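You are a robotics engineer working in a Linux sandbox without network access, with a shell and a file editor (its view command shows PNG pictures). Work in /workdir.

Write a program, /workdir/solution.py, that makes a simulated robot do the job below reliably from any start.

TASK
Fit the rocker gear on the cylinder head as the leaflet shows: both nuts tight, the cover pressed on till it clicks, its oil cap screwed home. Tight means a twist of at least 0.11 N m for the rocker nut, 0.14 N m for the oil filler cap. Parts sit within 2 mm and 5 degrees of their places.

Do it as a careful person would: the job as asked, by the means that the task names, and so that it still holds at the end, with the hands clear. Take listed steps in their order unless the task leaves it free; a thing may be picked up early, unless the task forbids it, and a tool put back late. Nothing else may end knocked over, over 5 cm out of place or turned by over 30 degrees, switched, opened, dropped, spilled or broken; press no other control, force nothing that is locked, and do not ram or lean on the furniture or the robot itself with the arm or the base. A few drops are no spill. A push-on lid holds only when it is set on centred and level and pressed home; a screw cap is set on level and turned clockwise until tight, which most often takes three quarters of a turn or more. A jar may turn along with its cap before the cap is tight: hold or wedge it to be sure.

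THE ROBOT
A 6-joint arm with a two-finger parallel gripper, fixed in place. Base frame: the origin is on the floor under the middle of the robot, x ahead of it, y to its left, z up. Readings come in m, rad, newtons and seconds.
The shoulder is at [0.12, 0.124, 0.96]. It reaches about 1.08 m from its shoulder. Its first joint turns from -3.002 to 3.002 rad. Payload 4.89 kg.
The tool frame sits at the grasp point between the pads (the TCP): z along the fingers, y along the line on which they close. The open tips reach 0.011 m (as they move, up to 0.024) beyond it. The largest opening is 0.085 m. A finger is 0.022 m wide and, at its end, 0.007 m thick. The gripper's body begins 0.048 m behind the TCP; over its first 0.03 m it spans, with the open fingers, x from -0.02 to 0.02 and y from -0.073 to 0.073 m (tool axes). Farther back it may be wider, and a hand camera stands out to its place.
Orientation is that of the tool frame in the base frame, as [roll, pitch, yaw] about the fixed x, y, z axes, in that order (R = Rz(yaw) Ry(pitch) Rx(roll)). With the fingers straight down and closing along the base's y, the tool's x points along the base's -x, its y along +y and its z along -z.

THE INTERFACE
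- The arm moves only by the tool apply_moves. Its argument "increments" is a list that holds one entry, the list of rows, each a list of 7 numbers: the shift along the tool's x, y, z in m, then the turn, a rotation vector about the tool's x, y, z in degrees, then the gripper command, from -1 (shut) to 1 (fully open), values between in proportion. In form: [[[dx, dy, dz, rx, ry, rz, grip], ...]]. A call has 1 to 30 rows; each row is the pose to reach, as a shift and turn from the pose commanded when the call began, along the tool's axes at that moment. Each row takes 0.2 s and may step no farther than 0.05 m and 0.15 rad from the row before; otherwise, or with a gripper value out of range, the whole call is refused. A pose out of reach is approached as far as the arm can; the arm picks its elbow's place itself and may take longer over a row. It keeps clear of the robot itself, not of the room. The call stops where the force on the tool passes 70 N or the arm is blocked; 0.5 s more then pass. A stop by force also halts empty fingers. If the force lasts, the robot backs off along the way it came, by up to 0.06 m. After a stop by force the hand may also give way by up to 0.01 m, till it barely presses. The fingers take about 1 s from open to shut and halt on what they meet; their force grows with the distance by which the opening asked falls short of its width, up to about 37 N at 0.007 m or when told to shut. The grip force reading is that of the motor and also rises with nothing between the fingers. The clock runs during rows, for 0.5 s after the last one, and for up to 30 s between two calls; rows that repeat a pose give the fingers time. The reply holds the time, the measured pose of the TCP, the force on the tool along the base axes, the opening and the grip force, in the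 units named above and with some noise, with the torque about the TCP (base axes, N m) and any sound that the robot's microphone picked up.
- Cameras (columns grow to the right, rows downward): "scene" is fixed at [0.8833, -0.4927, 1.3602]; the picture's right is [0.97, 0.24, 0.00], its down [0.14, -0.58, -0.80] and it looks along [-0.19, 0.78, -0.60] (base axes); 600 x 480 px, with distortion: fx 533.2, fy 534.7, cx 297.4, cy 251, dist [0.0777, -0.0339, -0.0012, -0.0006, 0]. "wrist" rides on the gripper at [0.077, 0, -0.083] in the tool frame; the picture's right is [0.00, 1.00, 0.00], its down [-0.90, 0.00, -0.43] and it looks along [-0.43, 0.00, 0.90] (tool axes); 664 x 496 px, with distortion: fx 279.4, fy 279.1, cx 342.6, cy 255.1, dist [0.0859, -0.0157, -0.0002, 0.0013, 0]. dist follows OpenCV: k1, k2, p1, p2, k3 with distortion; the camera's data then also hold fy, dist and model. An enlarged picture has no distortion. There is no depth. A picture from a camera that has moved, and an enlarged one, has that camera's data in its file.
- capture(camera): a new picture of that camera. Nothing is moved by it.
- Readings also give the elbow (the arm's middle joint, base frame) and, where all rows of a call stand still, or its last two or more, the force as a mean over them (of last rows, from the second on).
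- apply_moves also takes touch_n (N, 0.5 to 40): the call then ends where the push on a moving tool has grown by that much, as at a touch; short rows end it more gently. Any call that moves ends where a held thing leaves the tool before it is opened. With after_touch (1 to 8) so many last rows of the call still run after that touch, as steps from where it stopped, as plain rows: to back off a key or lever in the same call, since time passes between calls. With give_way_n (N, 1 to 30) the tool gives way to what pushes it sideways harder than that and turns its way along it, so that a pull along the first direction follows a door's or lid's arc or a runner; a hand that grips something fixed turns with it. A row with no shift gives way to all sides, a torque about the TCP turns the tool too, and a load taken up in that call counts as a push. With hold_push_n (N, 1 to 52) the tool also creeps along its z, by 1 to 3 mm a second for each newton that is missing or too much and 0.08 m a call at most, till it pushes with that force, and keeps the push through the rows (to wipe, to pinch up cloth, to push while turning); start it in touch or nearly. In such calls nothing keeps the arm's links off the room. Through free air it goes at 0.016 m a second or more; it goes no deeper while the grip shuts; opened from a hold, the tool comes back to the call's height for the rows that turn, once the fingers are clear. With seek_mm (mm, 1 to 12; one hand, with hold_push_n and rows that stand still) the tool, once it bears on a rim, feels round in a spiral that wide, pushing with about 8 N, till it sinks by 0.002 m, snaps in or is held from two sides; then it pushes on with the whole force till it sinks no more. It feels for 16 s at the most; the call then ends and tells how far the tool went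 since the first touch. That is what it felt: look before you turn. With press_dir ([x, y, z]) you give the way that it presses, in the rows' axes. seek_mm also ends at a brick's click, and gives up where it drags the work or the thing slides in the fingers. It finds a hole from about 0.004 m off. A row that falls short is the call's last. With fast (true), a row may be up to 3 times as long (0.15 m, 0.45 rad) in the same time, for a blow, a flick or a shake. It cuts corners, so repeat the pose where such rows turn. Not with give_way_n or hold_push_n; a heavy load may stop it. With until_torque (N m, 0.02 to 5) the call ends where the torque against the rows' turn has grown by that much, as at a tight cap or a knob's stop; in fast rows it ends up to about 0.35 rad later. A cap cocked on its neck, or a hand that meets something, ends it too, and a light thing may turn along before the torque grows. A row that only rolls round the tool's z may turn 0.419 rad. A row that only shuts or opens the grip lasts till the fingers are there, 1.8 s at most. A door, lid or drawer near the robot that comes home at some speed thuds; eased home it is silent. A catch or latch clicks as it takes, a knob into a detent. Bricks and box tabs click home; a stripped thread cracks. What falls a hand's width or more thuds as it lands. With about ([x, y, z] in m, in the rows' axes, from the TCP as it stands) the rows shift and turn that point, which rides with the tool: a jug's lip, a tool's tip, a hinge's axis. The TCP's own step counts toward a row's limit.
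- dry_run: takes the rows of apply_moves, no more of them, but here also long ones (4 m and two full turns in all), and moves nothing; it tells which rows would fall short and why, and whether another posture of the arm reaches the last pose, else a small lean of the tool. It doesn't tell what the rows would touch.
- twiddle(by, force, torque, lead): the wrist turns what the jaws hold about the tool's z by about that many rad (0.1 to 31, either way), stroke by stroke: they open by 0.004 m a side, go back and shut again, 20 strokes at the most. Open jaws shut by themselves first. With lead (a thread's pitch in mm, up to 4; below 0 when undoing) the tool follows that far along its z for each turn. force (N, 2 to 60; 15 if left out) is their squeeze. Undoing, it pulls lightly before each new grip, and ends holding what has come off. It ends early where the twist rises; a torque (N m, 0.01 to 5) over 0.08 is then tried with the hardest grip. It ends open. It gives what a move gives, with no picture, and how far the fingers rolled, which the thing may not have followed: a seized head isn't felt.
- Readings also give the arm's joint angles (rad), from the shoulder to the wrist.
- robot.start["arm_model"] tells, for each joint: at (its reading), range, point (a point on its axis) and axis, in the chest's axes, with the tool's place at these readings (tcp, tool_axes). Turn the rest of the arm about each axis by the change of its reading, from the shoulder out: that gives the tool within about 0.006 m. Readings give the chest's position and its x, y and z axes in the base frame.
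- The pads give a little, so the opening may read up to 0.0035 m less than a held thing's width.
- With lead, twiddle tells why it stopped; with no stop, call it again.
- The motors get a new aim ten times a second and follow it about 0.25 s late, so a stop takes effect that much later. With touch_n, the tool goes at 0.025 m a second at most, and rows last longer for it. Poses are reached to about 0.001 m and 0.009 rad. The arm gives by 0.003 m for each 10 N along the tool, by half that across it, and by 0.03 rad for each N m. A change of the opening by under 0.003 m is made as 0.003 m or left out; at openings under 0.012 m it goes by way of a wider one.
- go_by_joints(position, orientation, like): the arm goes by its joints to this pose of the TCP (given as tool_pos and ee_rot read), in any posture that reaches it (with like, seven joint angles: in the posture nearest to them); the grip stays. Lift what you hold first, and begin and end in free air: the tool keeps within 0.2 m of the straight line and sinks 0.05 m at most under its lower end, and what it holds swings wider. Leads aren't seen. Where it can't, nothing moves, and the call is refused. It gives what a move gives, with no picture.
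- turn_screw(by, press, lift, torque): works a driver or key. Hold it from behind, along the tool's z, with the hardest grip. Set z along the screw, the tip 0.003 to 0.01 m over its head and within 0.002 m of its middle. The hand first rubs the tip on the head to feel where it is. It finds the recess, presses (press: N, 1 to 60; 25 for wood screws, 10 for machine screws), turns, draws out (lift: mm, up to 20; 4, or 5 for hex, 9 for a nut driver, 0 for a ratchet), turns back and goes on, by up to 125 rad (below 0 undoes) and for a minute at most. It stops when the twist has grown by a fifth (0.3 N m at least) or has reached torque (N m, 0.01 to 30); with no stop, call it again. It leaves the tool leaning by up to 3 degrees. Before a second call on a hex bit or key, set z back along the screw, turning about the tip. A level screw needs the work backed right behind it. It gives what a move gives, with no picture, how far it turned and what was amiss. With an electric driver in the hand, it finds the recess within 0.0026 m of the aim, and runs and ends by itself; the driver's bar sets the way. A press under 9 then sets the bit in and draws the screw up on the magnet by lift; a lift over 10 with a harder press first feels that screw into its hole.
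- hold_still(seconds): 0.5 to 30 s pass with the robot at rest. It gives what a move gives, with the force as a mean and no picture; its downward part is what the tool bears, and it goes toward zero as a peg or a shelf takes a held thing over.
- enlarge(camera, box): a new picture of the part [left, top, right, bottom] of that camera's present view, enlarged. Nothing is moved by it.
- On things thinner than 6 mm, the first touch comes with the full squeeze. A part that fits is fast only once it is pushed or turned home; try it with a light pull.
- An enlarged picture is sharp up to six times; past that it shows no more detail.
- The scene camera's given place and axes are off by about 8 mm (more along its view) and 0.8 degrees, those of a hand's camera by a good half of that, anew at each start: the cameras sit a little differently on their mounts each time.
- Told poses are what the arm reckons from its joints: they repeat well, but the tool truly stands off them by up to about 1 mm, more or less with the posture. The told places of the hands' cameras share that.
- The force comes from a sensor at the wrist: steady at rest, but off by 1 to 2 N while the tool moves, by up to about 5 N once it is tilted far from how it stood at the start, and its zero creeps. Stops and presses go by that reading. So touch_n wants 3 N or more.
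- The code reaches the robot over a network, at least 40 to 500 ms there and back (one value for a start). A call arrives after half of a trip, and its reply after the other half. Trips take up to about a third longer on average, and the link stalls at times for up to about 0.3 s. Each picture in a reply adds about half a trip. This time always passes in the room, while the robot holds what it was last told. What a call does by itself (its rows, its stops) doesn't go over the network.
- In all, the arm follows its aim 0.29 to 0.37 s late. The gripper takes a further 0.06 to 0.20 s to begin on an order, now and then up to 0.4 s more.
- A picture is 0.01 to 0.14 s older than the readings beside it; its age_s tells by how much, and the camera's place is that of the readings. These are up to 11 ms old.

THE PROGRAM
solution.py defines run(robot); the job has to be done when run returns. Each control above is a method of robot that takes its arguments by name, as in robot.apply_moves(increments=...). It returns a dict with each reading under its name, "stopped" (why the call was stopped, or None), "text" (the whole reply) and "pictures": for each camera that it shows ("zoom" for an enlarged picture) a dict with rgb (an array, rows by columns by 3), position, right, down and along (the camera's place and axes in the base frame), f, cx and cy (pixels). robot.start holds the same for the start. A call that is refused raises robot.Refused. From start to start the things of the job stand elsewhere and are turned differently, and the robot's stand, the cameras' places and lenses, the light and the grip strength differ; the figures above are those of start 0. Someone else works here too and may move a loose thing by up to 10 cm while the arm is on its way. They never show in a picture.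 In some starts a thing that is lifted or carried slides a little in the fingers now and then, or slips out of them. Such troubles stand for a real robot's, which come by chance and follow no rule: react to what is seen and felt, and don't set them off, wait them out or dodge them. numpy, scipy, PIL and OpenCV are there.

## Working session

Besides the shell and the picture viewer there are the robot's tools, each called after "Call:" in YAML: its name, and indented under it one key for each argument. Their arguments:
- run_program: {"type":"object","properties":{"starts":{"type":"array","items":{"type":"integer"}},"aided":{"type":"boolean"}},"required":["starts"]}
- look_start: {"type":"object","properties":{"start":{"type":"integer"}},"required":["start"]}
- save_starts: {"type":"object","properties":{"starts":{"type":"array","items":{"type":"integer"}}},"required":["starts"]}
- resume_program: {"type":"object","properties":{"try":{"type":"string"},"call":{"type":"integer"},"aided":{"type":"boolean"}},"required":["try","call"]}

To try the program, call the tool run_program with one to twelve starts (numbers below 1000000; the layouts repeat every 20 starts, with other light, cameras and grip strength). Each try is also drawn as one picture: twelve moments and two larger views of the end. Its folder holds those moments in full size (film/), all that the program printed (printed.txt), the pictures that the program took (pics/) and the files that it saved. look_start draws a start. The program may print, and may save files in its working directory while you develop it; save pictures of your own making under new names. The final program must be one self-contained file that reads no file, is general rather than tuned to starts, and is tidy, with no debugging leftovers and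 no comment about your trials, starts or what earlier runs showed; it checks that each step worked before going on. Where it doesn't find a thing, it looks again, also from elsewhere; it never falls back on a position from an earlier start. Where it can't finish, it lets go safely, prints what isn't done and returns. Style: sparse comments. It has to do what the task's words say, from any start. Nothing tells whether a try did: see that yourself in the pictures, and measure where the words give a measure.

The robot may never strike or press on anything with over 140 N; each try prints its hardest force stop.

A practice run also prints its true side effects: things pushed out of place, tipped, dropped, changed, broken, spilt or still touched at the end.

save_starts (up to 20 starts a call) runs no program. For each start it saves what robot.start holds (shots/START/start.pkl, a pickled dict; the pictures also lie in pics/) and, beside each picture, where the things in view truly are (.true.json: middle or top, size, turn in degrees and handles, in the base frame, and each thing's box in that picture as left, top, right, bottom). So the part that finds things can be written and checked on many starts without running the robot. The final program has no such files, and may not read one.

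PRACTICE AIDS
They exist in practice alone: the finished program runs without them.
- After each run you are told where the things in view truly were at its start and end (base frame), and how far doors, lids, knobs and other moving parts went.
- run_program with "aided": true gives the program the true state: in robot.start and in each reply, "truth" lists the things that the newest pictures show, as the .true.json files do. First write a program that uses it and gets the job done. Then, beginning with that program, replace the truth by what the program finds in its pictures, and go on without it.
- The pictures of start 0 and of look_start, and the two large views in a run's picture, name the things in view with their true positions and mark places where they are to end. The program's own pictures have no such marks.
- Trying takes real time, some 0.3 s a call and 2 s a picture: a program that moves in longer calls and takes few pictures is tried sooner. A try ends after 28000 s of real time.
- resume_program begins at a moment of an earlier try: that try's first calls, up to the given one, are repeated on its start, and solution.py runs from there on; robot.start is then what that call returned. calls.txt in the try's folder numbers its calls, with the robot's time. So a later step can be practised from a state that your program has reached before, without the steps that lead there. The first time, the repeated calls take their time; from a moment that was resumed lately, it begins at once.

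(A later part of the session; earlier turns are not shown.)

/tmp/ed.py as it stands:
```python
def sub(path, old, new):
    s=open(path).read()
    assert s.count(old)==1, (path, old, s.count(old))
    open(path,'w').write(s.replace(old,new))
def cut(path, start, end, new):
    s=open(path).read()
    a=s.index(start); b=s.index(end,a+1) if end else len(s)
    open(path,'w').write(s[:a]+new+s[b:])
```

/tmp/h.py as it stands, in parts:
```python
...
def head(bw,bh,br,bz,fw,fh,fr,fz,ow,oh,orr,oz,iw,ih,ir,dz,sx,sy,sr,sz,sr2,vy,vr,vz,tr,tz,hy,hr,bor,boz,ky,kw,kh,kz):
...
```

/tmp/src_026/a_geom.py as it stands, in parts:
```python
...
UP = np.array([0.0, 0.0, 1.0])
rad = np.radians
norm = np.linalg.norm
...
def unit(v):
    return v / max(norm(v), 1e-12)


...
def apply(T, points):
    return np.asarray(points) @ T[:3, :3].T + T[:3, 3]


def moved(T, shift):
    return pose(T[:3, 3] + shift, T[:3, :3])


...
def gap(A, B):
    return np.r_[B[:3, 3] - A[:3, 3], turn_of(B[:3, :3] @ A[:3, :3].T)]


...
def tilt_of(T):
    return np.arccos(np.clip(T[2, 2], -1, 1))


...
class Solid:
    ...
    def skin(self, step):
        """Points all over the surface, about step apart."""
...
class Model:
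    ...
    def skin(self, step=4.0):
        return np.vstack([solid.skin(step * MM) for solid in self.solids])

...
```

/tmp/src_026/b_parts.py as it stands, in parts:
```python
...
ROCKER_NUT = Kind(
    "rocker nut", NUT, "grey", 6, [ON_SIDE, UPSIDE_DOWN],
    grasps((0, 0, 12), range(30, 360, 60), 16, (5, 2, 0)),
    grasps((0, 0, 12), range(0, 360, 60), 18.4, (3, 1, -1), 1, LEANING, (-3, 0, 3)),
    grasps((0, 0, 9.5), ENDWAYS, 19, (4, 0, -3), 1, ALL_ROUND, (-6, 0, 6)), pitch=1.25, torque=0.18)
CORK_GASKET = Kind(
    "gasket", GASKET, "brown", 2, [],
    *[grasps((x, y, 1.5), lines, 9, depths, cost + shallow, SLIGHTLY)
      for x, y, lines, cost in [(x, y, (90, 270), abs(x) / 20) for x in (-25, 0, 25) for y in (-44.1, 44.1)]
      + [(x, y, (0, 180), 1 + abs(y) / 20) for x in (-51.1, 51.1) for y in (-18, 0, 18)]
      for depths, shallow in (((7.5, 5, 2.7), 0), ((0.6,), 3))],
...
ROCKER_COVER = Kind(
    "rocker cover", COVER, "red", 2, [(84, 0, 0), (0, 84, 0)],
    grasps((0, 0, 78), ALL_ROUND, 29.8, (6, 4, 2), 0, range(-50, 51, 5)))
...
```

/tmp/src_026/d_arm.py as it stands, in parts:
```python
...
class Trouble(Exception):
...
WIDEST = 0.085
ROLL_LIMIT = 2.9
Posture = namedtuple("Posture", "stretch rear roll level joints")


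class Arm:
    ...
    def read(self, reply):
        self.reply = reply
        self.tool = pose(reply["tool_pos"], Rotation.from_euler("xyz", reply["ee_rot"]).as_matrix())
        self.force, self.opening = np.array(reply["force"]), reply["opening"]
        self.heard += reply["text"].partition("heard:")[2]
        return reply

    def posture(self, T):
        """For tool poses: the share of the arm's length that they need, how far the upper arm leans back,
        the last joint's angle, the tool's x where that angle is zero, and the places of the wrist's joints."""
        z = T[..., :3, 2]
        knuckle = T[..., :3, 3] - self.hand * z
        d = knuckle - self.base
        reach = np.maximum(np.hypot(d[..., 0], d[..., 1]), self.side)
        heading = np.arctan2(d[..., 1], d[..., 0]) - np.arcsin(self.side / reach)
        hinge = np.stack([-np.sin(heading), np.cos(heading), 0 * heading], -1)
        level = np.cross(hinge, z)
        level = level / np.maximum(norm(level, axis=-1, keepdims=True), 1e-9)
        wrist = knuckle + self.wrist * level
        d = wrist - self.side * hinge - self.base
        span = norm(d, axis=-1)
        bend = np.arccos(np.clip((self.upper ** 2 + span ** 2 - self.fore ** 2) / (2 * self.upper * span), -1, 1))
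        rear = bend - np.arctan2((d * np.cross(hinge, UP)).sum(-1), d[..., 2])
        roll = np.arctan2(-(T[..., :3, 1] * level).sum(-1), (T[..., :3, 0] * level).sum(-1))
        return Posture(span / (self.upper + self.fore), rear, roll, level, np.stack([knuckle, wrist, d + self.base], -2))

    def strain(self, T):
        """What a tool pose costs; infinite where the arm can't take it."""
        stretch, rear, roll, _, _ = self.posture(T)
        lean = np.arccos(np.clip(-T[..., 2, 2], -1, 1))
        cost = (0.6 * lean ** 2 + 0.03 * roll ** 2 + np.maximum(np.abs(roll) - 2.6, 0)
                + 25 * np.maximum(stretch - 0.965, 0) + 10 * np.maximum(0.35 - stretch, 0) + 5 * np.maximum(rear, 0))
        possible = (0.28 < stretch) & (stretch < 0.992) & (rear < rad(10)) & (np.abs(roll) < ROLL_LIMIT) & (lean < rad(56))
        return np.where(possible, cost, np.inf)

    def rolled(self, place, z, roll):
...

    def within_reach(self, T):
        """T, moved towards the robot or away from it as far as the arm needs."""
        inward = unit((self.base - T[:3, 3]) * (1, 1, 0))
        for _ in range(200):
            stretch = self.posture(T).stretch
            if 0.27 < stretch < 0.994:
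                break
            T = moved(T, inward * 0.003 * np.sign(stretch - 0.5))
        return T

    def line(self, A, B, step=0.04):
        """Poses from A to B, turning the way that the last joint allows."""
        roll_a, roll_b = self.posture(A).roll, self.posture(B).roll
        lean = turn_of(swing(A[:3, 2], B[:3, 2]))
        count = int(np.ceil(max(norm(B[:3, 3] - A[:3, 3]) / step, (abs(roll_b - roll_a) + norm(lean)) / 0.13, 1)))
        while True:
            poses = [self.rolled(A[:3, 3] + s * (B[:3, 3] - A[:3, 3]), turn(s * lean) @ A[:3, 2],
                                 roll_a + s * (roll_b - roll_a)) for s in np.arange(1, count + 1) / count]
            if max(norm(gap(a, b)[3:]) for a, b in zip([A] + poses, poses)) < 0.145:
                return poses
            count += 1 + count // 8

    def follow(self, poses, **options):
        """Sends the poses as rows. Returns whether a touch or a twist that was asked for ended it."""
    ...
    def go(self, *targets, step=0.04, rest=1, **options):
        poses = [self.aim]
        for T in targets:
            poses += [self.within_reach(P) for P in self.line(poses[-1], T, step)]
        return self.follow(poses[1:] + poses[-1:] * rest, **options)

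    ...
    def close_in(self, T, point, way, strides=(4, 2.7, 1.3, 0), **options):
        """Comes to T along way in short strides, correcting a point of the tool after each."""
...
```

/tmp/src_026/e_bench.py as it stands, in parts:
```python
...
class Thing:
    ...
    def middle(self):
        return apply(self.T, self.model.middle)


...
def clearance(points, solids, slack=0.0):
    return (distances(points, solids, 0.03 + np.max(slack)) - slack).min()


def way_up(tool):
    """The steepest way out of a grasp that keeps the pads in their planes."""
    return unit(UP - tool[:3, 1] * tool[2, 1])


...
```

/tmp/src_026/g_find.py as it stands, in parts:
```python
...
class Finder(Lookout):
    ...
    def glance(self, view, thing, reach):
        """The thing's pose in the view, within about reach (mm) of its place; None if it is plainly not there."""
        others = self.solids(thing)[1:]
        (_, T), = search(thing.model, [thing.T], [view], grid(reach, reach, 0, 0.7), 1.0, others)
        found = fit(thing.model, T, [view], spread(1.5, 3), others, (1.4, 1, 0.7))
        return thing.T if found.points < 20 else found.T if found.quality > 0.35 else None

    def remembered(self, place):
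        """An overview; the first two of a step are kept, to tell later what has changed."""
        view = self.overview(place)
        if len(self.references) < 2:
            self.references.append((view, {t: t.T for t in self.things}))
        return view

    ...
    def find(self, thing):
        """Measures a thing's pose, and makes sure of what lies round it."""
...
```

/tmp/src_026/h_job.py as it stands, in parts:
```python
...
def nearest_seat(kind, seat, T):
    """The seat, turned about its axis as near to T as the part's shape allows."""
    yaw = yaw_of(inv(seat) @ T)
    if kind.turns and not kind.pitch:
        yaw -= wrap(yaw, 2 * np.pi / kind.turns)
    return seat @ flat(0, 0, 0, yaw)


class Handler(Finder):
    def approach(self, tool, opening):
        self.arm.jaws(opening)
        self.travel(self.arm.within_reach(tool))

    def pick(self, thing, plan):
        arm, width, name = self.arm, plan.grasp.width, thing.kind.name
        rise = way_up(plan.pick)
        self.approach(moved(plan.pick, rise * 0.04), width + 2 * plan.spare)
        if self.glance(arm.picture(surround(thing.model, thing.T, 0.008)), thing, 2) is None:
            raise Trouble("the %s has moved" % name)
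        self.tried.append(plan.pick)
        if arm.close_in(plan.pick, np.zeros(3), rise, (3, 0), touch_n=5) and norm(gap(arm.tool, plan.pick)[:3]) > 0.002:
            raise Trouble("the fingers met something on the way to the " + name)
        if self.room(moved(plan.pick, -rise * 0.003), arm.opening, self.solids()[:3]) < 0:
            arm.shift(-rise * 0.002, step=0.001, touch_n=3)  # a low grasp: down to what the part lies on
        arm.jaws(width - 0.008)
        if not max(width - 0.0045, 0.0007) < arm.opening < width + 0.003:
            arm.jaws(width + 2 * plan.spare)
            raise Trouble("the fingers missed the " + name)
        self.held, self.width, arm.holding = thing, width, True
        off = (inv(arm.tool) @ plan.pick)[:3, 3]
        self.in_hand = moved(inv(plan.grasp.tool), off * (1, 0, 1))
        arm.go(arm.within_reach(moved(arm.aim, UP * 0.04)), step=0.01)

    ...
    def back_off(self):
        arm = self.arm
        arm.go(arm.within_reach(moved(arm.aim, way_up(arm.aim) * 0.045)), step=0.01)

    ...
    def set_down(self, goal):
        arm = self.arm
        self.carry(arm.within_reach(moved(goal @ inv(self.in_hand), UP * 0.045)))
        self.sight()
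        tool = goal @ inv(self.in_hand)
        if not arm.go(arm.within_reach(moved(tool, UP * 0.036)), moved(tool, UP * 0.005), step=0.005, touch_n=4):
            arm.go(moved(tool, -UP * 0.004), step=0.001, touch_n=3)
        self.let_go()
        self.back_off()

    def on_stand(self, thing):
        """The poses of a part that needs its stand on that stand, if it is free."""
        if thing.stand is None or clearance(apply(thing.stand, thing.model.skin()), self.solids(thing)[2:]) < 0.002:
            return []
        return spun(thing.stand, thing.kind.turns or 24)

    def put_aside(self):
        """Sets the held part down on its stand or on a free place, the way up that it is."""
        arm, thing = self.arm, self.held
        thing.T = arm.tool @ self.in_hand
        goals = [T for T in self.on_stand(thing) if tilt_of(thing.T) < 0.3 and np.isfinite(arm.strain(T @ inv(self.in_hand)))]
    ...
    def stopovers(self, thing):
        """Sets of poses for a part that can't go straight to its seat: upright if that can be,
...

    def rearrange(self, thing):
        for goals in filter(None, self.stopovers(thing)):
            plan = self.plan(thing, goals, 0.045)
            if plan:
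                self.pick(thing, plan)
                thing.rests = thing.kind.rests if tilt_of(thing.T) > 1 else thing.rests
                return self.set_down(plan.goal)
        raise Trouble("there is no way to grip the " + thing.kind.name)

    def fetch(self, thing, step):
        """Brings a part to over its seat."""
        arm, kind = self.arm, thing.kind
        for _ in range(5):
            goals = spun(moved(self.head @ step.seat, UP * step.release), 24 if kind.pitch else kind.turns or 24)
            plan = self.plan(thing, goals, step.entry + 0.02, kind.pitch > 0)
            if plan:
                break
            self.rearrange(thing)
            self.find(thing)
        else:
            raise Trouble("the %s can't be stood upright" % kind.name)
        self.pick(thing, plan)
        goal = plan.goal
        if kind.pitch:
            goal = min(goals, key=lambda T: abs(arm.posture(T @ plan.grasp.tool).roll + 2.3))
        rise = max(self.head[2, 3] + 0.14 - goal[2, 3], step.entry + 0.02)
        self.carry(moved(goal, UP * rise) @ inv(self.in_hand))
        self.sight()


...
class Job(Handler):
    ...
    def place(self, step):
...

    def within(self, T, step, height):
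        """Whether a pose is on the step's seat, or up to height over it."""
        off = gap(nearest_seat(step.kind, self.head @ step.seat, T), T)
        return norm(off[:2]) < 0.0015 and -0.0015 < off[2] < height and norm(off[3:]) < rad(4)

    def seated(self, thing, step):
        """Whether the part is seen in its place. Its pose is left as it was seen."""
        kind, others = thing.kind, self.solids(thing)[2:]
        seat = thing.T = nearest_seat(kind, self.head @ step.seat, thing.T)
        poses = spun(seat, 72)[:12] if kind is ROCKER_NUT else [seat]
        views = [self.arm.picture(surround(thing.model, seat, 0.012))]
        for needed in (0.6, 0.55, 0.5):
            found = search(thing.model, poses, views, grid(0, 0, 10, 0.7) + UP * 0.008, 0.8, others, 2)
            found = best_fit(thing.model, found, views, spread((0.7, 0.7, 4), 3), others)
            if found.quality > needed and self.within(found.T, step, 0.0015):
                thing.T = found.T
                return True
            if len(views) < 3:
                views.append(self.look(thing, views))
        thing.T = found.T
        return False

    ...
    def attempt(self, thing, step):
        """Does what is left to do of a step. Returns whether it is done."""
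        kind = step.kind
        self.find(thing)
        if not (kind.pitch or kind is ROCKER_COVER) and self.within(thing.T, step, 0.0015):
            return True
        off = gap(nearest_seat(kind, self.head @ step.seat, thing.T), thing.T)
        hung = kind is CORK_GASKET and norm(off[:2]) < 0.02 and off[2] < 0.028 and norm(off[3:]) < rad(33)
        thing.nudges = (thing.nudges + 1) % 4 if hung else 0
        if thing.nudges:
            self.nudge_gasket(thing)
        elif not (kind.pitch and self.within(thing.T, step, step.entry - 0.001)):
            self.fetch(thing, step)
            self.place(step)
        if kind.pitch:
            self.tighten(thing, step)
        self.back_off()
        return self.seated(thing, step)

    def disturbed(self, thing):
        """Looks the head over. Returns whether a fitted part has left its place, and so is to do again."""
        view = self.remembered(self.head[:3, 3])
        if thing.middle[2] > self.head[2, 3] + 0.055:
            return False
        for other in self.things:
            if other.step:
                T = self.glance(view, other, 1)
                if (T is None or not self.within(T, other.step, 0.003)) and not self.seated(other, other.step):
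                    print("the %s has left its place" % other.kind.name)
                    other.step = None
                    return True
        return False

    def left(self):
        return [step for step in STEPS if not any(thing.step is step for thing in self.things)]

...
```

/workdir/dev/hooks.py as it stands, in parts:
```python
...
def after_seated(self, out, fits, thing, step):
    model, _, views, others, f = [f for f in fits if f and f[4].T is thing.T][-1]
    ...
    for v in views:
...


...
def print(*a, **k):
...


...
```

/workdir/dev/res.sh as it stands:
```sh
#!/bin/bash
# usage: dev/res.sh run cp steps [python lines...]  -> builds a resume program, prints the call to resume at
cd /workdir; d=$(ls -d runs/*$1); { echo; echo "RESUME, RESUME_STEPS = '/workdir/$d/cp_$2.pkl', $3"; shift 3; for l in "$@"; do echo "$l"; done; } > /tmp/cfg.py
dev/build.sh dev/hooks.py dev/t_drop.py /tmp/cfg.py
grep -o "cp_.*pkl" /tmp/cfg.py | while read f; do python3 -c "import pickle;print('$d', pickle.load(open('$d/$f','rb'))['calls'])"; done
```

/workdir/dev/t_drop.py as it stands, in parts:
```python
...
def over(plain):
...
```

```bash
cd /workdir && cat src/f_look.py
```

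```text
# ---------------------------------------------------------------- looking

PATCH = Model(Solid(oblong(360, 380, 90), 0, 1, "t"))
DECK = np.r_[HEAD.solids[1].high * (1.2, 1.2, 1), [(0, 0, 0.125)]]
SURE, LIKELY = 0.62, 0.45


def surround(model, T, margin):
    return (apply(T, model.corners)[:, None] + grid(1, 1, 1, 1) / MM * margin).reshape(-1, 3)


def best_fit(model, found, views, W=FREE, others=()):
    return max((fit(model, T, views, W, others, (3, 2, 1.4, 1, 0.7, 0.5, 0.4)) for _, T in found),
               key=lambda f: f.quality)


def pivoted(T, point, by):
    return pose(point, turn(by)) @ pose(-point) @ T


def levelled(model, found, views, others):
    """The fit with the part flat on a face, if it is nearly so and the pictures allow it."""
    normals = model.solids[0].normals @ found.T[:3, :3].T
    below = normals[normals[:, 2].argmin()]
    if angle(below, -UP) > rad(7):
        return found
    level = pivoted(found.T, apply(found.T, model.middle), turn_of(swing(below, -UP)))
    level = fit(model, level, views, spread(2, (0.03, 0.03, 3)), others, (1, 0.7, 0.5, 0.4))
    return level if level.quality > found.quality - 0.05 else found


def swayed(model, T, degrees):
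    return [pivoted(T, apply(T, model.middle), by) for by in grid(1, 1, 1, 1) / MM * rad(degrees)]


def narrowed(model, found, views, shifts, grain, others, keep):
    """The best of the found poses, after trying each turned a little every way."""
    found = [search(model, swayed(model, T, 6), views, shifts, grain, others, 1)[0] for _, T in found]
    return sorted(found, key=lambda f: -f[0])[:keep]


def tumbled(kind, middle):
    return [pose(middle - R @ kind.model.middle, R) for R in kind.tumbles()]


class Lookout(Bench):
    def viewpoint(self, model, T, distance, earlier, others, slope=0.45):
        """A tool pose from which the model is well seen, and from another side than before."""
        arm, solids = self.arm, self.solids() + [(model, T)]
        middle = apply(T, model.middle)
        outward = unit((middle - arm.base) * (1, 1, 0))
        roll_now = arm.posture(arm.aim).roll
        options = []
        for lean in rad((0, 20, 35)):
            for roll in rad(np.arange(-150, 151, 30)):
                R = arm.rolled(middle, outward * np.sin(lean) - UP * np.cos(lean), roll)[:3, :3]
                for slant in rad((10, 25, 38)):
                    ray = R @ (-np.sin(slant), 0, np.cos(slant))
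                    apart = min([angle(ray, middle - view.eye) for view in earlier], default=1.0)
                    for farther in (0, 0.04, 0.09):
                        tool = pose(middle - (distance + farther) * ray - R @ CAMERA[:3, 3], R)
                        cost = (arm.strain(tool) + 0.15 * abs(roll - roll_now) + 4 * max(0.75 - apart, 0)
                                + 10 * farther + abs(angle(ray, -UP) - slope))
                        options.append((float(cost), tool))
        best, least = None, np.inf
        for cost, tool in sorted(options, key=lambda o: o[0]):
            if cost >= least:
                break
            if min(self.room(tool, opening, solids) for opening in (0, WIDEST)) > 0.018:
                eye = (tool @ CAMERA)[:3, 3]
                points, ways = model.edge_points(apply(inv(T), eye), model.length.sum() / 120)
                end_on = np.abs(ways @ T[:3, :3].T @ unit(middle - eye)) > 0.93
                cost += 4 * (end_on | hidden(apply(T, points), eye, others + [(hand_model(round(arm.opening / MM)), tool)])).mean()
                if cost < least:
                    best, least = tool, cost
        if best is None:
            raise Trouble("there is nowhere to look from")
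        return best

    def look(self, thing, earlier=(), margin=0.012):
        self.travel(self.viewpoint(thing.model, thing.T, 0.22, earlier, self.solids(thing)))
        return self.arm.picture(surround(thing.model, thing.T, margin))

    def view_from(self, tool, points):
        self.travel(tool)
        if self.arm.grip < 1:
            self.arm.jaws(WIDEST)
        return self.arm.picture(points)

    def overview(self, place, earlier=()):
        x, y, _ = apply(inv(self.board), place)
        T = self.board @ flat(np.clip(x, -0.36, 0.36), np.clip(y, -0.12, 0.08), 0)
        return self.view_from(self.viewpoint(PATCH, T, 0.4, earlier, [], 0), apply(T, PATCH.corners))

    def calibrate(self):
        """Finds the head, and the hand camera's true place, from views all round the head."""
        arm, views, seen = self.arm, [], []
        outward = unit((self.head[:3, 3] - arm.base) * (1, 1, 0))
        for roll, lean, heading in ((0, 0, 0), (-75, 25, -90), (-150, 25, 0), (-75, 25, 90),
                                    (0, 20, 0), (75, 25, -90), (150, 0, 0), (75, 25, 90)):
            along = turn(UP * rad(heading)) @ outward * np.sin(rad(lean)) - UP * np.cos(rad(lean))
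            middle = apply(self.head, np.array([0, 0, 0.07]))
            R = arm.rolled(middle, along, rad(roll))[:3, :3]
            ray = R @ CAMERA[:3, 2]
            tool = arm.within_reach(pose(middle - (0.22 if views else 0.27) * ray - R @ CAMERA[:3, 3], R))
            if self.room(tool, arm.opening, self.solids()) < 0.015:
                continue
            self.travel(tool)
            view = arm.picture(apply(self.head, DECK) if views else surround(HEAD, self.head, 0.03))
            turns = (0,) if views else (-3, 0, 3, 177, 180, 183)
            found = search(HEAD, [self.head @ flat(0, 0, 0, rad(a)) for a in turns], [view],
                           grid(18, 18, 24, (1.5, 1.5, 6)), 2.0)
            found = best_fit(HEAD, found, [view], spread(20, (1, 1, 5)))
            if found.quality > 0.4:
                self.head = found.T
                views.append(view)
                seen.append(apply(inv(view.told) @ found.T, HEAD.corners[::20]))
        if len(views) < 4:
            return False

        def misfit(x):
            mount, head = nudged(np.eye(4), x[:6]), nudged(self.head, x[6:])
            return np.r_[np.ravel([apply(v.told @ mount, s) - apply(head, HEAD.corners[::20])
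                                   for v, s in zip(views, seen)]), 0.5 * x[:6]]

        x = least_squares(misfit, np.zeros(12), loss="soft_l1", f_scale=0.001).x
        fits = [fit_mount(T, views, nudged(np.eye(4), x[:6])) for T in spun(nudged(self.head, x[6:]), 2)]
        quality, arm.mount, self.head = max(fits, key=lambda f: f[0])
        return quality > 0.5

    def restings(self, kind, place, rest):
        """The poses in which a part may lie about there, on the board, the table or over the edge."""
        x, y, _ = apply(inv(self.board), place)
        beyond = np.abs((x, y)) - BOARD.solids[0].most[:2]
        reach = kind.model.radius + 0.012
        levels = [(np.eye(3), z) for z, possible in ((0, beyond.max() < 0.012), (-BOARD_THICKNESS * MM, beyond.max() > -0.008))
                  if possible]
        for k in (0, 1):
            if abs(beyond[k]) < reach and beyond[1 - k] < reach:
                outward = self.board[:3, k] * np.sign((x, y)[k])
                steepest = min(np.arcsin(min(BOARD_THICKNESS * MM / (0.8 * kind.model.radius), 1)), rad(40))
                levels += [(turn(np.cross(UP, outward) * a), -BOARD_THICKNESS * MM)
                           for a in np.linspace(0, steepest, int(steepest / rad(11)) + 2)[1:]]
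        turns = kind.turns if abs(rest[2, 2]) > 0.99 else 1
        yaws = np.arange(0, 360 / turns, 7.5 if kind.model.radius > 0.035 else 12) if turns else [0]
        return [stood(kind.model, tip @ turn((0, 0, rad(yaw))) @ rest, np.r_[place[:2], self.board[2, 3] + z])
                for tip, z in levels for yaw in yaws]

    def credit(self, thing, found, views):
        """How far a fit is to be trusted: enough of it must show, on all sides, and it must rest on
        something without lying inside it."""
        model, solids = thing.model, self.solids(thing)
        room = distances(apply(found.T, model.skin()), solids)
        sunk = max(np.sqrt(np.mean(np.maximum(-d - 0.001, 0) ** 2)) for d in (room, distances(apply(found.T, model.flesh()), solids)))
        afloat = max(room.min() - 0.003, 0)
        shown = np.mean([len(v.outline(model, found.T, solids[1:])[0]) / len(model.edge_points(apply(inv(found.T), v.eye))[0])
                         for v in views])
        return np.sqrt(found.quality * found.weakest) - 300 * sunk - 30 * afloat - 2 * max(0.35 - shown, 0)

    def best_of(self, thing, found, views):
        """The most trusted fit that comes of the found poses, and its credit."""
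        model, others = thing.model, self.solids(thing)[1:]
        reaches = [r for r in (3, 2) if r * MM < 0.12 * model.radius] + [1.4, 1, 0.7, 0.5, 0.4]
        fits = [levelled(model, fit(model, T, views, spread(5, 10), others, reaches), views, others) for _, T in found]
        return max(((self.credit(thing, f, views), f.T) for f in fits), key=lambda f: f[0])

    def locate(self, thing, guesses=(), needed=SURE):
        """Measures a part's pose from two sides, in doubt from three. Returns whether it is about
        where it was taken to be; right there, less credit will do."""
        kind, model, others = thing.kind, thing.model, self.solids(thing)[1:]
        views = [self.look(thing, margin=0.018)]
        views.append(self.look(thing, views, 0.018))
        found = search(model, [thing.T, *guesses], views, grid(12, 12, 12, (1, 1, 1.5)), 1.0, others, 2)
        for rest in thing.rests:
            found += search(model, self.restings(kind, thing.middle, rest), views, grid(12, 12, 1, 1), 1.0, others, 2)
        credit, T = self.best_of(thing, [(0, thing.T)] + found, views)
        if credit < SURE:
            views.append(self.look(thing, views, 0.022))
            poses = tumbled(kind, thing.middle) if model.radius < 0.03 else swayed(model, thing.T, 14) + swayed(model, T, 14)
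            found = search(model, poses + list(guesses), views, grid(14, 14, 24, 2), 1.8, others, 8) + found
            found = narrowed(model, found, views, grid(3, 3, 3, 1), 1.0, others, 6)
            credit, T = self.best_of(thing, [(0, T)] + found, views)
        as_known = not thing.lost and norm(apply(T, model.middle) - thing.middle) < 0.01
        if credit < (LIKELY if as_known else needed):
            return False
        T = max((T @ twin for twin in kind.twins), key=lambda P: P[2, 2])
        if not kind.turns and 0.1 < tilt_of(T) < 3:
            T = T @ flat(0, 0, 0, np.arctan2(-T[2, 0], T[2, 1]))
        sunk = -clearance(apply(T, model.skin()), [(ROOM, self.board), (SLAB, self.board)])
        thing.T, thing.lost = moved(T, UP * max(sunk, 0)), False
        return True
```

```bash
cd /workdir && sed -n 60,208p src/b_parts.py
```

```text
            Solid(disc(3.47), 79.4, 80, "t", top=disc(2.9)), step=0.7, rough=0.3)
ARM = arm_model()
BALL = Model(Solid(disc(7.5), 3, 10, "ts", holes=[Solid(disc(4.25), 0, 10, "t")]),
             Solid(disc(5.5), 0, 3, "b", top=disc(7.5), holes=[Solid(disc(4.25), 0, 10, "b")]), step=0.5, rough=0.3)
NUT = Model(Solid(hexagon(16), 3, 19, "tsb", holes=[Solid(disc(4.3), 0, 19, "t")]),
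            Solid(disc(6.9), 0, 3, "bs", holes=[Solid(disc(4.3), 0, 19, "b")]), step=0.6)
GASKET = Model(Solid(oblong(111.3, 97.3, 14), 0, 3, "tb", holes=[Solid(oblong(93.2, 79.2, 5), 0, 3, "tb")]), step=2)
COVER = cover_model()
CAP = Model(Solid(disc(19.25), 0, 14, "sb", holes=[Solid(disc(15.6), 0, 14, "b")]), Solid(disc(19.25), 14, 16, "st"),
            Solid(disc(19.25), 16, 17, "t", top=disc(18.2)), rough=0.5)


def tip_of(opening):
    """How far the fingertips reach beyond the TCP."""
    return (np.sqrt(57.15 ** 2 - (opening / MM / 2 - 5.3) ** 2) - 32.9) * MM


def tip_corners(opening):
    return [(x, y, tip_of(opening)) for x in (-0.011, 0.011) for y in (-opening / 2, opening / 2)]


@lru_cache(None)
def hand_model(opening_mm):
    o, t = opening_mm / 2, tip_of(opening_mm * MM) / MM
    solids = []
    for s in (-1, 1):
        def strip(width, y0, y1):
            return oblong(width, y1 - y0, 0, 0, s * (y0 + y1) / 2)

        solids += [Solid(strip(22, o, o + 6.5), t - 37, t, ""), Solid(strip(15, o + 6.5, o + 13), t - 37, t - 6, ""),
                   Solid(strip(28, o, o + 13), t - 50, t - 37, ""),
                   Solid(strip(15, o + 13, o + 26), t - 43, t - 37, "", top=strip(15, o + 13, o + 16)),
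                   Solid(strip(28, 42, 63 + o / 4), -72 - o / 3, t - 43, "", top=strip(28, o + 13, o + 27)),
                   Solid(strip(38, 6, 20), -78, t - 50, "", top=strip(30, o, o + 13))]
    solids += [Solid(oblong(42, 82), -80, -47, "", top=oblong(40, 46)), Solid(disc(40, n=12), -260, -80, ""),
               Solid(oblong(26, 34, 0, -41, 0), -120, -79, "")]
    return Model(*solids, halo=1.0)


@lru_cache(None)
def hand_skin(opening_mm):
    camera = Solid(oblong(34, 28, 0, 83, 0), -112, -77), Solid(oblong(40, 14, 0, 55, 0), -122, -98)
    return np.vstack([s.skin(4 * MM if s.radius < 25 * MM else 9 * MM if s.radius < 80 * MM else 25 * MM)
                      for s in hand_model(opening_mm).solids + camera])


Grasp = namedtuple("Grasp", "tool width square cost")


def grasps(point, lines, width, depths, cost=0.0, leans=range(-170, 181, 10), sides=(0,)):
    """Tool poses in a part's frame. The pads close on point along each line (a heading in degrees,
    or a direction), lean about it, reach depth beyond the point and stand to one side of it."""
    found = []
    for line in lines:
        across = np.array([np.cos(rad(line)), np.sin(rad(line)), 0] if np.isscalar(line) else line, float)
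        straight = -UP if abs(across[2]) < 0.9 else np.array([0.0, 1.0, 0.0])
        for lean in leans:
            along = turn(across * rad(lean)) @ straight
            axes = np.c_[np.cross(across, along), across, along]
            for k, depth in enumerate(depths):
                for side in sides:
                    place = np.array(point) * MM + axes @ (side * MM, 0, depth * MM - tip_of(width * MM))
                    found.append(Grasp(pose(place, axes), width * MM, along[2] < -0.9999 and not side,
                                       cost + 0.3 * k + 0.05 * abs(side) + min(abs(lean), 50) / 60))
    return found


class Kind:
    """turns: how often the part repeats about its axis, 0 if it is round. rests: the turns (degrees)
    that lay it on a side or upside down."""

    def __init__(self, name, model, colour, turns, rests, *grips, pitch=0, torque=0, ends_alike=False):
        self.name, self.model, self.colour, self.turns = name, model, colour, turns
        self.pitch, self.torque = pitch, torque
        self.rests = [turn(rad(r)) for r in [(0, 0, 0)] + rests]
        self.twins = [np.eye(4)] + [pose(2 * model.middle, turn(rad(UPSIDE_DOWN)))] * ends_alike
        self.holds = np.array([twin @ g.tool for twin in self.twins for g in sum(grips, [])])
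        self.grasps = sum(grips, []) * len(self.twins)
        self.tools = np.array([g.tool for g in self.grasps])
        self.costs = np.array([g.cost for g in self.grasps])
        self.outermost = np.array([[(*p, 1) for p in tip_corners(g.width) + [(0.1, 0, -0.072)]] for g in self.grasps])

    @lru_cache(None)
    def tumbles(self):
        """Turns spread evenly over all the ways in which the part can lie."""
        step = rad(9 if self.model.radius > 0.03 and not self.turns else 18)
        spins = np.arange(0, 2 * np.pi / self.turns - 0.1, step) if self.turns else [0]
        return [turn(UP * heading) @ turn((tilt, 0, 0)) @ turn(UP * (spin - heading))
                for tilt in np.arange(0, np.pi / len(self.twins) + 0.01, step)
                for heading in np.linspace(0, 2 * np.pi, max(round(2 * np.pi * np.sin(tilt) / step), 1), endpoint=False)
                for spin in spins]


ALL_ROUND, ENDWAYS = range(0, 360, 15), [(0, 0, 1), (0, 0, -1)]
ON_SIDE, UPSIDE_DOWN = (90, 0, 0), (180, 0, 0)
LEANING, SLIGHTLY = [a for a in range(-170, 181, 10) if a], (-25, -10, -5, 0, 5, 10, 25)
GUIDE_PLATE = Kind(
    "guide plate", PLATE, "grey", 2, [(0, 55, 0), (0, 152, 0)],
    *[grasps((0, y, 13), (0, 180), 3.8, (5, 2), abs(y) / 30) for y in (-8, -5, 5, 8)],
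    *[grasps((x, 0, 1.5), (90, 270), 38, (2, 0), 2, LEANING, (-8, 0, 8)) for x in (-15, 0, 15)])
PUSHROD = Kind(
    "pushrod", ROD, "grey", 0, [ON_SIDE],
    grasps((0, 0, 72), ALL_ROUND, 7, (4, 2.5), 0, range(-40, 41, 10)),
    grasps((0, 0, 72), (0, 180), 7, (2.5, 1.8), 1, (-55, -45, -35, 35, 45, 55), (-9.5, 9.5)),
    *[grasps((0, 0, z), (0, 180), 7, (4, 2.3), 2, (-90, -75, -60, 60, 75, 90)) for z in (44, 56, 68, 80)], ends_alike=True)
ROCKER_ARM = Kind(
    "rocker arm", ARM, "yellow", 1, [(0, 90, 0), (0, -90, 0), UPSIDE_DOWN],
    *[grasps((0, y, 10), (0, 180), 20, (5, 2, 0), abs(y) / 20) for y in (0, -7, 7, -14, 14)],
    grasps((0, -2, 5.5), (90, 270), 54, (2, 0, -2, -4), 2, LEANING, (-6, -3, 0, 3, 6)))
PIVOT_BALL = Kind(
    "pivot ball", BALL, "grey", 0, [ON_SIDE, UPSIDE_DOWN],
    grasps((0, 0, 7), ALL_ROUND, 15, (2.5,)),
    grasps((0, 0, 6.5), ALL_ROUND, 15, (3.5, 2.2), 1, LEANING, (-10, -8, -4, 0, 4, 8, 10)),
    grasps((0, 0, 5), ENDWAYS, 10, (5, 2), 2, ALL_ROUND, (-7, 0, 7)))
ROCKER_NUT = Kind(
    "rocker nut", NUT, "grey", 6, [ON_SIDE, UPSIDE_DOWN],
    grasps((0, 0, 12), range(30, 360, 60), 16, (5, 2, 0)),
    grasps((0, 0, 12), range(0, 360, 60), 18.4, (3, 1, -1), 1, LEANING, (-3, 0, 3)),
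    grasps((0, 0, 9.5), ENDWAYS, 19, (4, 0, -3), 1, ALL_ROUND, (-6, 0, 6)), pitch=1.25, torque=0.18)
CORK_GASKET = Kind(
    "gasket", GASKET, "brown", 2, [],
    *[grasps((x, y, 1.5), lines, 9, depths, cost + shallow, SLIGHTLY)
      for x, y, lines, cost in [(x, y, (90, 270), abs(x) / 20) for x in (-25, 0, 25) for y in (-44.1, 44.1)]
      + [(x, y, (0, 180), 1 + abs(y) / 20) for x in (-51.1, 51.1) for y in (-18, 0, 18)]
      for depths, shallow in (((7.5, 5, 2.7), 0), ((0.6,), 3))],
    ends_alike=True)
ROCKER_COVER = Kind(
    "rocker cover", COVER, "red", 2, [(84, 0, 0), (0, 84, 0)],
    grasps((0, 0, 78), ALL_ROUND, 29.8, (6, 4, 2), 0, range(-50, 51, 5)))
OIL_CAP = Kind(
    "oil cap", CAP, "yellow", 0, [ON_SIDE, UPSIDE_DOWN],
    grasps((0, 0, 10), ALL_ROUND, 38.6, (5, 2, 0)),
    grasps((0, 0, 9), ALL_ROUND, 38.6, (2, -1), 1, LEANING, (-7, 7)),
    grasps((0, 0, 8.5), ENDWAYS, 17, (8, 2), 2, ALL_ROUND), pitch=3, torque=0.22)

# entry: the height over the seat at which the part meets the head; release: where it is let go
Step = namedtuple("Step", "kind seat entry release")
STEPS = [Step(GUIDE_PLATE, mm(0, 13, 66), 50 * MM, 0),
         *[Step(PUSHROD, mm(x, 23, 14), 55 * MM, 0) for x in (-22, 22)],
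         *[Step(ROCKER_ARM, mm(x, 3, 91.2), 22 * MM, 0) for x in (-22, 22)],
         *[Step(PIVOT_BALL, mm(x, 3, 96.2), 19.8 * MM, 10 * MM) for x in (-22, 22)],
         *[Step(ROCKER_NUT, mm(x, 3, 106.2), 9.8 * MM, 0) for x in (-22, 22)],
         Step(CORK_GASKET, mm(0, 0, 60), 11 * MM, 19 * MM),
         Step(ROCKER_COVER, mm(0, 0, 63), 8 * MM, 0),
         Step(OIL_CAP, mm(0, 0, 138.5), 8.5 * MM, 0)]
ON_STANDS = [(GUIDE_PLATE, mm(-165, -105, 10)), (CORK_GASKET, mm(-225, 45, 10)),
             (PUSHROD, mm(-300, -105, 0)), (PUSHROD, mm(-245, -105, 0)),
             (PIVOT_BALL, mm(150, -20, 8)), (PIVOT_BALL, mm(210, -20, 8))]
LOOSE = [ROCKER_COVER, OIL_CAP, ROCKER_ARM, ROCKER_ARM, ROCKER_NUT, ROCKER_NUT]
```

```bash
cd /workdir && cat /tmp/ed.py; grep -n "posture(" src/*.py dev/hooks.py dev/t_drop.py | grep -v "def posture" | cut -c1-170; sed -n 150,235p dev/hooks.py | head -5; grep -n "seated\|within(" dev/hooks.py dev/t_drop.py
```

```text
def sub(path, old, new):
    s=open(path).read()
    assert s.count(old)==1, (path, old, s.count(old))
    open(path,'w').write(s.replace(old,new))
def cut(path, start, end, new):
    s=open(path).read()
    a=s.index(start); b=s.index(end,a+1) if end else len(s)
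    open(path,'w').write(s[:a]+new+s[b:])
src/d_arm.py:63:        stretch, rear, roll, _, _ = self.posture(T)
src/d_arm.py:71:        level = self.posture(pose(place, np.c_[z, z, z])).level
src/d_arm.py:79:            stretch = self.posture(T).stretch
src/d_arm.py:87:        roll_a, roll_b = self.posture(A).roll, self.posture(B).roll
src/e_bench.py:71:                   clearance(self.arm.posture(tool).joints, solids[:1], 0.07))
src/f_look.py:54:        roll_now = arm.posture(arm.aim).roll
src/h_job.py:130:            goal = min(goals, key=lambda T: abs(arm.posture(T @ plan.grasp.tool).roll + 2.3))
dev/hooks.py:232:        "roll %.2f/%.2f stretch %.3f" % (self.arm.posture(out.pick).roll, self.arm.posture(put).roll, self.arm.posture(out.pick).stretch), "cpu %.1f" % D
    view.opening = round(self.opening / MM)
    DEV["pics"] = DEV.get("pics", [])[-3:] + [packed(view)]
    return view


dev/hooks.py:196:def after_seated(self, out, fits, thing, step):
dev/hooks.py:206:    if out is None or thing.step and not self.within(out, thing.step, 0.003):
dev/hooks.py:243:watch(Job, "seated", after_seated)
```

```bash
cd /workdir && cat > /tmp/e1.py <<'E'
exec(open('/tmp/ed.py').read())
p='src/d_arm.py'
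sub(p,'''ROLL_LIMIT = 2.9
Posture = namedtuple("Posture", "stretch rear roll level joints")''','''ROLL_LIMIT = 2.9
AHEAD, SWING = rad(7), rad(113)  # swung farther to either side, the arm meets the robot's stand
Posture = namedtuple("Posture", "stretch swung rear roll level joints")''')
sub(p,'''        """For tool poses: the share of the arm's length that they need, how far the upper arm leans back,
        the last joint's angle, the tool's x where that angle is zero, and the places of the wrist's joints."""''',
'''        """For tool poses: the share of the arm's length that they need, how far it swings aside, how far the upper
        arm leans back, the last joint's angle, the tool's x where that angle is zero, and the wrist's joints."""''')
sub(p,'''        return Posture(span / (self.upper + self.fore), rear, roll, level, np.stack([knuckle, wrist, d + self.base], -2))''',
'''        return Posture(span / (self.upper + self.fore), heading - AHEAD, rear, roll, level,
                       np.stack([knuckle, wrist, d + self.base], -2))''')
sub(p,"stretch, rear, roll, _, _ = self.posture(T)","stretch, swung, rear, roll, _, _ = self.posture(T)")
sub(p,'''        cost = (0.6 * lean ** 2 + 0.03 * roll ** 2 + np.maximum(np.abs(roll) - 2.6, 0)
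                + 25 * np.maximum(stretch - 0.965, 0) + 10 * np.maximum(0.35 - stretch, 0) + 5 * np.maximum(rear, 0))
        possible = (0.28 < stretch) & (stretch < 0.992) & (rear < rad(10)) & (np.abs(roll) < ROLL_LIMIT) & (lean < rad(56))
''','''        cost = (0.6 * lean ** 2 + 0.03 * roll ** 2 + np.maximum(np.abs(roll) - 2.6, 0)
                + 25 * np.maximum(stretch - 0.965, 0) + 10 * np.maximum(0.35 - stretch, 0) + 5 * np.maximum(rear, 0))
        possible = ((0.28 < stretch) & (stretch < 0.992) & (np.abs(swung) < SWING) & (rear < rad(10))
                    & (np.abs(roll) < ROLL_LIMIT) & (lean < rad(56)))
''')
cut(p,"    def within_reach(self, T):","    def line(self",'''    def within_reach(self, T):
        """T, moved sideways, towards the robot or away from it as far as the arm needs."""
        inward = unit((self.base - T[:3, 3]) * (1, 1, 0))
        for _ in range(200):
            stretch, swung = self.posture(T)[:2]
            if abs(swung) > SWING + 0.015:
                T = moved(T, np.cross(UP, inward) * 0.003 * np.sign(swung))
            elif not 0.27 < stretch < 0.994:
                T = moved(T, inward * 0.003 * np.sign(stretch - 0.5))
            else:
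                break
        return T

''')
sub(p,'''        return self.follow(poses[1:] + poses[-1:] * rest, **options)''','''        return self.follow(self.line(*poses[:2], 1.1 * step) + poses[2:] + poses[-1:] * rest, **options)''')

p='src/h_job.py'
sub(p,'''        rise = way_up(plan.pick)
        self.approach(''','''        rise = way_up(plan.pick)
        self.tried.append(plan.pick)
        self.approach(''')
sub(p,'''        self.tried.append(plan.pick)
        if arm.close_in(''','''        if arm.close_in(''')
cut(p,"    def rearrange(self, thing):","    def fetch(self",'''    def set_over(self, thing):
        for goals in filter(None, self.stopovers(thing)):
            plan = self.plan(thing, goals, 0.045)
            if plan:
                self.pick(thing, plan)
                thing.rests = thing.kind.rests if tilt_of(thing.T) > 1 else thing.rests
                self.set_down(plan.goal)
                return True
        return False

    def rearrange(self, thing):
        """Moves the part to where it can be gripped as it must, or else a loose part out of the way."""
        if self.set_over(thing):
            return
        gaps = {t: clearance(apply(thing.T, thing.model.skin()), [(t.model, t.T)], 0.1) + 0.1 - t.middle[2] + thing.middle[2]
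                for t in self.things if not (t is thing or t.step or t.lost or t.stand is not None)}
        for other in sorted((t for t in gaps if gaps[t] < 0.05), key=gaps.get):
            self.find(other)
            if self.set_over(other):
                return
        raise Trouble("there is no way to grip the " + thing.kind.name)

''')
sub(p,'''    def within(self, T, step, height):
        """Whether a pose is on the step's seat, or up to height over it."""
        off = gap(nearest_seat(step.kind, self.head @ step.seat, T), T)
        return norm(off[:2]) < 0.0015 and -0.0015 < off[2] < height and norm(off[3:]) < rad(4)

    def seated(self, thing, step):''','''    def within(self, T, step, slack=1, height=0):
        """Whether a pose is on the step's seat, or up to height over it."""
        off = gap(nearest_seat(step.kind, self.head @ step.seat, T), T) / slack
        return norm(off[:2]) < 0.0017 and -0.0025 < off[2] < max(height, 0.0015) and norm(off[3:]) < rad(4)

    def seated(self, thing, step, slack=1):''')
sub(p,"self.within(found.T, step, 0.0015)","self.within(found.T, step, slack)")
sub(p,"self.within(thing.T, step, 0.0015)","self.within(thing.T, step)")
sub(p,"self.within(thing.T, step, step.entry - 0.001)","self.within(thing.T, step, height=step.entry - 0.001)")
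cut(p,"        for other in self.things:\n            if other.step:","    def left(self)",'''        for other in sorted((t for t in self.things if t.step), key=lambda t: -t.step.number):
            if other.kind.pitch or other.kind is ROCKER_COVER:
                break  # it holds itself, and what lies under it
            T = self.glance(view, other, 1)
            if (T is None or not self.within(T, other.step, 2)) and not self.seated(other, other.step, 2):
                print("the %s has left its place" % other.kind.name)
                other.step = None
                return True
        return False

''')
E
python3 /tmp/e1.py && grep -n "Step(" src/*.py dev/*.py | head; grep -n "STEPS" src/*.py dev/hooks.py dev/t_drop.py dev/off.py | cut -c1-160
```

```text
src/b_parts.py:197:STEPS = [Step(GUIDE_PLATE, mm(0, 13, 66), 50 * MM, 0),
src/b_parts.py:198:         *[Step(PUSHROD, mm(x, 23, 14), 55 * MM, 0) for x in (-22, 22)],
src/b_parts.py:199:         *[Step(ROCKER_ARM, mm(x, 3, 91.2), 22 * MM, 0) for x in (-22, 22)],
src/b_parts.py:200:         *[Step(PIVOT_BALL, mm(x, 3, 96.2), 19.8 * MM, 10 * MM) for x in (-22, 22)],
src/b_parts.py:201:         *[Step(ROCKER_NUT, mm(x, 3, 106.2), 9.8 * MM, 0) for x in (-22, 22)],
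src/b_parts.py:202:         Step(CORK_GASKET, mm(0, 0, 60), 11 * MM, 19 * MM),
src/b_parts.py:203:         Step(ROCKER_COVER, mm(0, 0, 63), 8 * MM, 0),
src/b_parts.py:204:         Step(OIL_CAP, mm(0, 0, 138.5), 8.5 * MM, 0)]
src/b_parts.py:197:STEPS = [Step(GUIDE_PLATE, mm(0, 13, 66), 50 * MM, 0),
src/h_job.py:359:        return [step for step in STEPS if not any(thing.step is step for thing in self.things)]
src/h_job.py:382:        for _ in range(len(STEPS) + 6):
dev/hooks.py:130:                things=[dict(kind=t.kind.name, T=t.T, lost=t.lost, step=None if t.step is None else [s is t.step for s in STEPS].index(True),
dev/hooks.py:292:            t.step = min((s for s in STEPS if s.kind is t.kind), key=lambda s: norm((job.head @ s.seat - t.T)[:3, 3]))
dev/hooks.py:294:            t.step = STEPS[d["step"]]
dev/hooks.py:327:    k = [s is step for s in STEPS].index(True)
dev/hooks.py:360:    global Job, STEPS_ALL
dev/hooks.py:363:        for step in STEPS[extra["k"]:extra["k"] + RESUME_STEPS]:
```

```bash
cd /workdir && cat > /tmp/e2.py <<'E'
exec(open('/tmp/ed.py').read())
p='src/h_job.py'
cut(p,"        gaps = {t: clearance(","            self.find(other)",'''        gaps = {t: norm(t.middle - thing.middle) - t.model.radius for t in self.things
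                if not (t is thing or t.step or t.lost) and t.stand is None}
        for other in sorted((t for t in gaps if gaps[t] < 0.06), key=gaps.get):
''')
cut(p,"    def disturbed(self, thing):","    def left(self)",'''    def disturbed(self, thing):
        """Looks the head over. Returns whether a fitted part that nothing holds yet has left its place."""
        view = self.remembered(self.head[:3, 3])
        fitted = {t.kind for t in self.things if t.step}
        if thing.middle[2] > self.head[2, 3] + 0.055 or ROCKER_COVER in fitted:
            return False
        for other in self.things:
            if other.step and (other.kind is CORK_GASKET or ROCKER_NUT not in fitted):
                T = self.glance(view, other, 1)
                if (T is None or not self.within(T, other.step, 2)) and not self.seated(other, other.step, 2):
                    print("the %s has left its place" % other.kind.name)
                    other.step = None
                    return True
        return False

''')
sub(p,'''        self.back_off()
        if self.held:
            self.put_aside()

    def attempt(self, thing, step):
        """Does what is left to do of a step. Returns whether it is done."""
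        kind = step.kind
        self.find(thing)
''','''        self.back_off()
        if self.held:
            self.put_aside()

    def attempt(self, thing, step):
        """Does what is left to do of a step. Returns whether it is done."""
        kind = step.kind
        for other in self.things:
            if other.lost and other.guesses and other is not thing:
                self.find(other)
        self.find(thing)
''')
sub('dev/hooks.py',"not self.within(out, thing.step, 0.003)","not self.within(out, thing.step, 2)")
sub('dev/hooks.py',"def after_seated(self, out, fits, thing, step):","def after_seated(self, out, fits, thing, step, *a):")
E
python3 /tmp/e2.py && dev/res.sh 026_start100 8 1 "DROP_KINDS=[]; STEP_CAP=900"; grep -n "nudges\|guesses" dev/hooks.py | head; sed -n 1,75p dev/t_drop.py
```

```text
2405 solution.py
runs/026_start100 266
155:def locate(self, thing, guesses=(), needed=SURE):
157:    out = _locate(self, thing, guesses, needed)
159:        dump("loc", state=state, index=self.things.index(thing), guesses=guesses, needed=needed, views=DEV["pics"], truth=truths(thing.kind), out=out, T=thing.T)
164:    dump("seek", state=snapshot(self), index=self.things.index(thing), guesses=thing.guesses, views=[packed(v) for v in views],


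# ================================================================ dev: deliberate drops
import random
RNG = random.Random(int(time.time() * 1e6) % 1000003)
_carry, _do2, _pick, _insert, _hang = Job.carry, Job.do, Job.pick, Job.insert, Job.hang_gasket
DROP_WHERE, DROP_LIST = ["lift", "carry"], []
DROPS_PER_STEP, STEP_CAP, DROP_KINDS = 1, 520, list(ALL_KINDS.values())


def meddle(name, f, kw):
    job = DEV["job"]
    if name != "apply_moves" or DEV.get("drop_in") is None or not job.arm.holding:
        return f(**kw)
    rows = kw["increments"][0]
    k = DEV["drop_in"]
    if k >= len(rows):
        DEV["drop_in"] -= len(rows)
        return f(**kw)
    DEV["drop_in"] = None
    DEV["drops"].pop(0)
    rows = [r[:6] + [r[6] if i < k else min(r[6] + 0.3, 1.0)] for i, r in enumerate(rows[:k + 3])]
    S = pose(rows[max(k - 1, 0)][:3], turn(rad(rows[max(k - 1, 0)][3:6])))
    T = inv(job.board) @ job.arm.aim @ S @ job.in_hand
    r = dict(f(increments=[rows]))
    r["stopped"] = r["stopped"] or "the held thing left the tool"
    DEV["dropped"] = job.held
    say("DROP", job.held.kind.name, "at", (apply(T, job.held.model.middle) * 1e3).round(), "height %.0f" % (lowest(job.held.model, T) * 1e3), "step", DEV["where"],
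        "from head %.0f" % (norm((inv(job.head) @ job.board @ T)[:2, 3]) * 1e3))
    return r


def armed(where, rows):
    if DEV.get("drops") and DEV["drops"][0] == where:
        DEV["drop_in"], DEV["where"] = rows, where


def pick(self, thing, plan):
    armed("lift", RNG.choice([1, 2, 3, 4]))
    try:
        _pick(self, thing, plan)
    finally:
        DEV["drop_in"] = None


def carry(self, goal):
    far = norm((goal - self.arm.aim)[:2, 3])
    if norm((goal @ self.in_hand - self.head)[:2, 3]) < 0.06:
        armed("carry", int(RNG.random() * max(far - 0.12, 0.02) / CARRY_STEP))
        armed("near", int(max(far - RNG.uniform(0.02, 0.1), 0) / CARRY_STEP) + 3)
    try:
        _carry(self, goal)
    finally:
        DEV["drop_in"] = None


def over(plain):
    def wrapped(self, step):
        armed("over", RNG.choice([0, 0, 2, 4]))
        armed("near", 0)
        try:
            return plain(self, step)
        finally:
            DEV["drop_in"] = None
    return wrapped


def do2(self, step):
    DEV["drops"] = (list(DROP_LIST) or [RNG.choice(DROP_WHERE) for _ in range(DROPS_PER_STEP)]) if step.kind in DROP_KINDS else []
    DEV["meddle"], t0 = meddle, self.arm.reply["time"]
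    DEV["cap"] = min(t0 + STEP_CAP + 200 * (step.kind is ROCKER_NUT), RUN_CAP)
    _do2(self, step)
    say("RESULT ok", step.kind.name, "%.0f s" % (self.arm.reply["time"] - t0))
```

Call:
resume_program:
  try: "026_start100"
  call: 266
  aided: true

```text
start 100: the program ran to its end; ended at 1306 s after 135 calls; force stops 0; side effects: none; picture: runs/031_start100/film.png
truly, at the start (base frame, m): small cylinder head middle [0.701, 0.305, 0.79], turned -45.0 degrees; pushrod guide plate middle [0.506, 0.343, 0.751], turned -45.0 degrees; pushrod middle [0.41, 0.438, 0.772], turned -45.0 degrees; rocker arm middle [0.875, -0.051, 0.736], turned 10.0 degrees; rocker pivot ball middle [0.788, 0.18, 0.745], turned -45.0 degrees; pushrod middle [0.449, 0.4, 0.772], turned -45.0 degrees; rocker arm middle [0.781, 0.395, 0.74], turned 53.0 degrees; rocker pivot ball middle [0.831, 0.138, 0.745], turned -45.0 degrees; cork cover gasket middle [0.569, 0.491, 0.743], turned -45.0 degrees; rocker nut middle [0.833, 0.182, 0.741], turned 59.0 degrees; rocker nut middle [0.957, 0.238, 0.741], turned 14.0 degrees; rocker cover middle [0.965, 0.108, 0.774], turned 27.0 degrees; oil filler cap middle [0.614, 0.2, 0.74], turned -159.0 degrees
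truly, at the end (base frame, m): small cylinder head middle [0.701, 0.305, 0.79], turned -45.0 degrees; pushrod guide plate middle [0.717, 0.321, 0.807], turned -45.0 degrees; pushrod middle [0.739, 0.312, 0.786], turned -27.0 degrees; rocker arm middle [0.723, 0.297, 0.831], turned -45.0 degrees; rocker arm middle [0.693, 0.328, 0.831], turned -45.0 degrees; rocker pivot ball middle [0.725, 0.298, 0.833], turned -31.0 degrees; cork cover gasket middle [0.569, 0.491, 0.743], turned -45.0 degrees; rocker nut middle [0.694, 0.329, 0.848], turned -171.0 degrees; rocker nut middle [0.725, 0.298, 0.848], turned 67.0 degrees; rocker cover middle [0.823, 0.003, 0.774], turned 30.0 degrees; oil filler cap middle [0.614, 0.2, 0.74], turned -159.0 degrees; cylinder head board middle [0.696, 0.301, 0.741], turned -45.0 degrees; cylinder head leaflet middle [0.889, 0.544, 0.853], turned -44.0 degrees
the fingers met something on the way to the rocker nut; trying again
the part left the fingers; trying again
```

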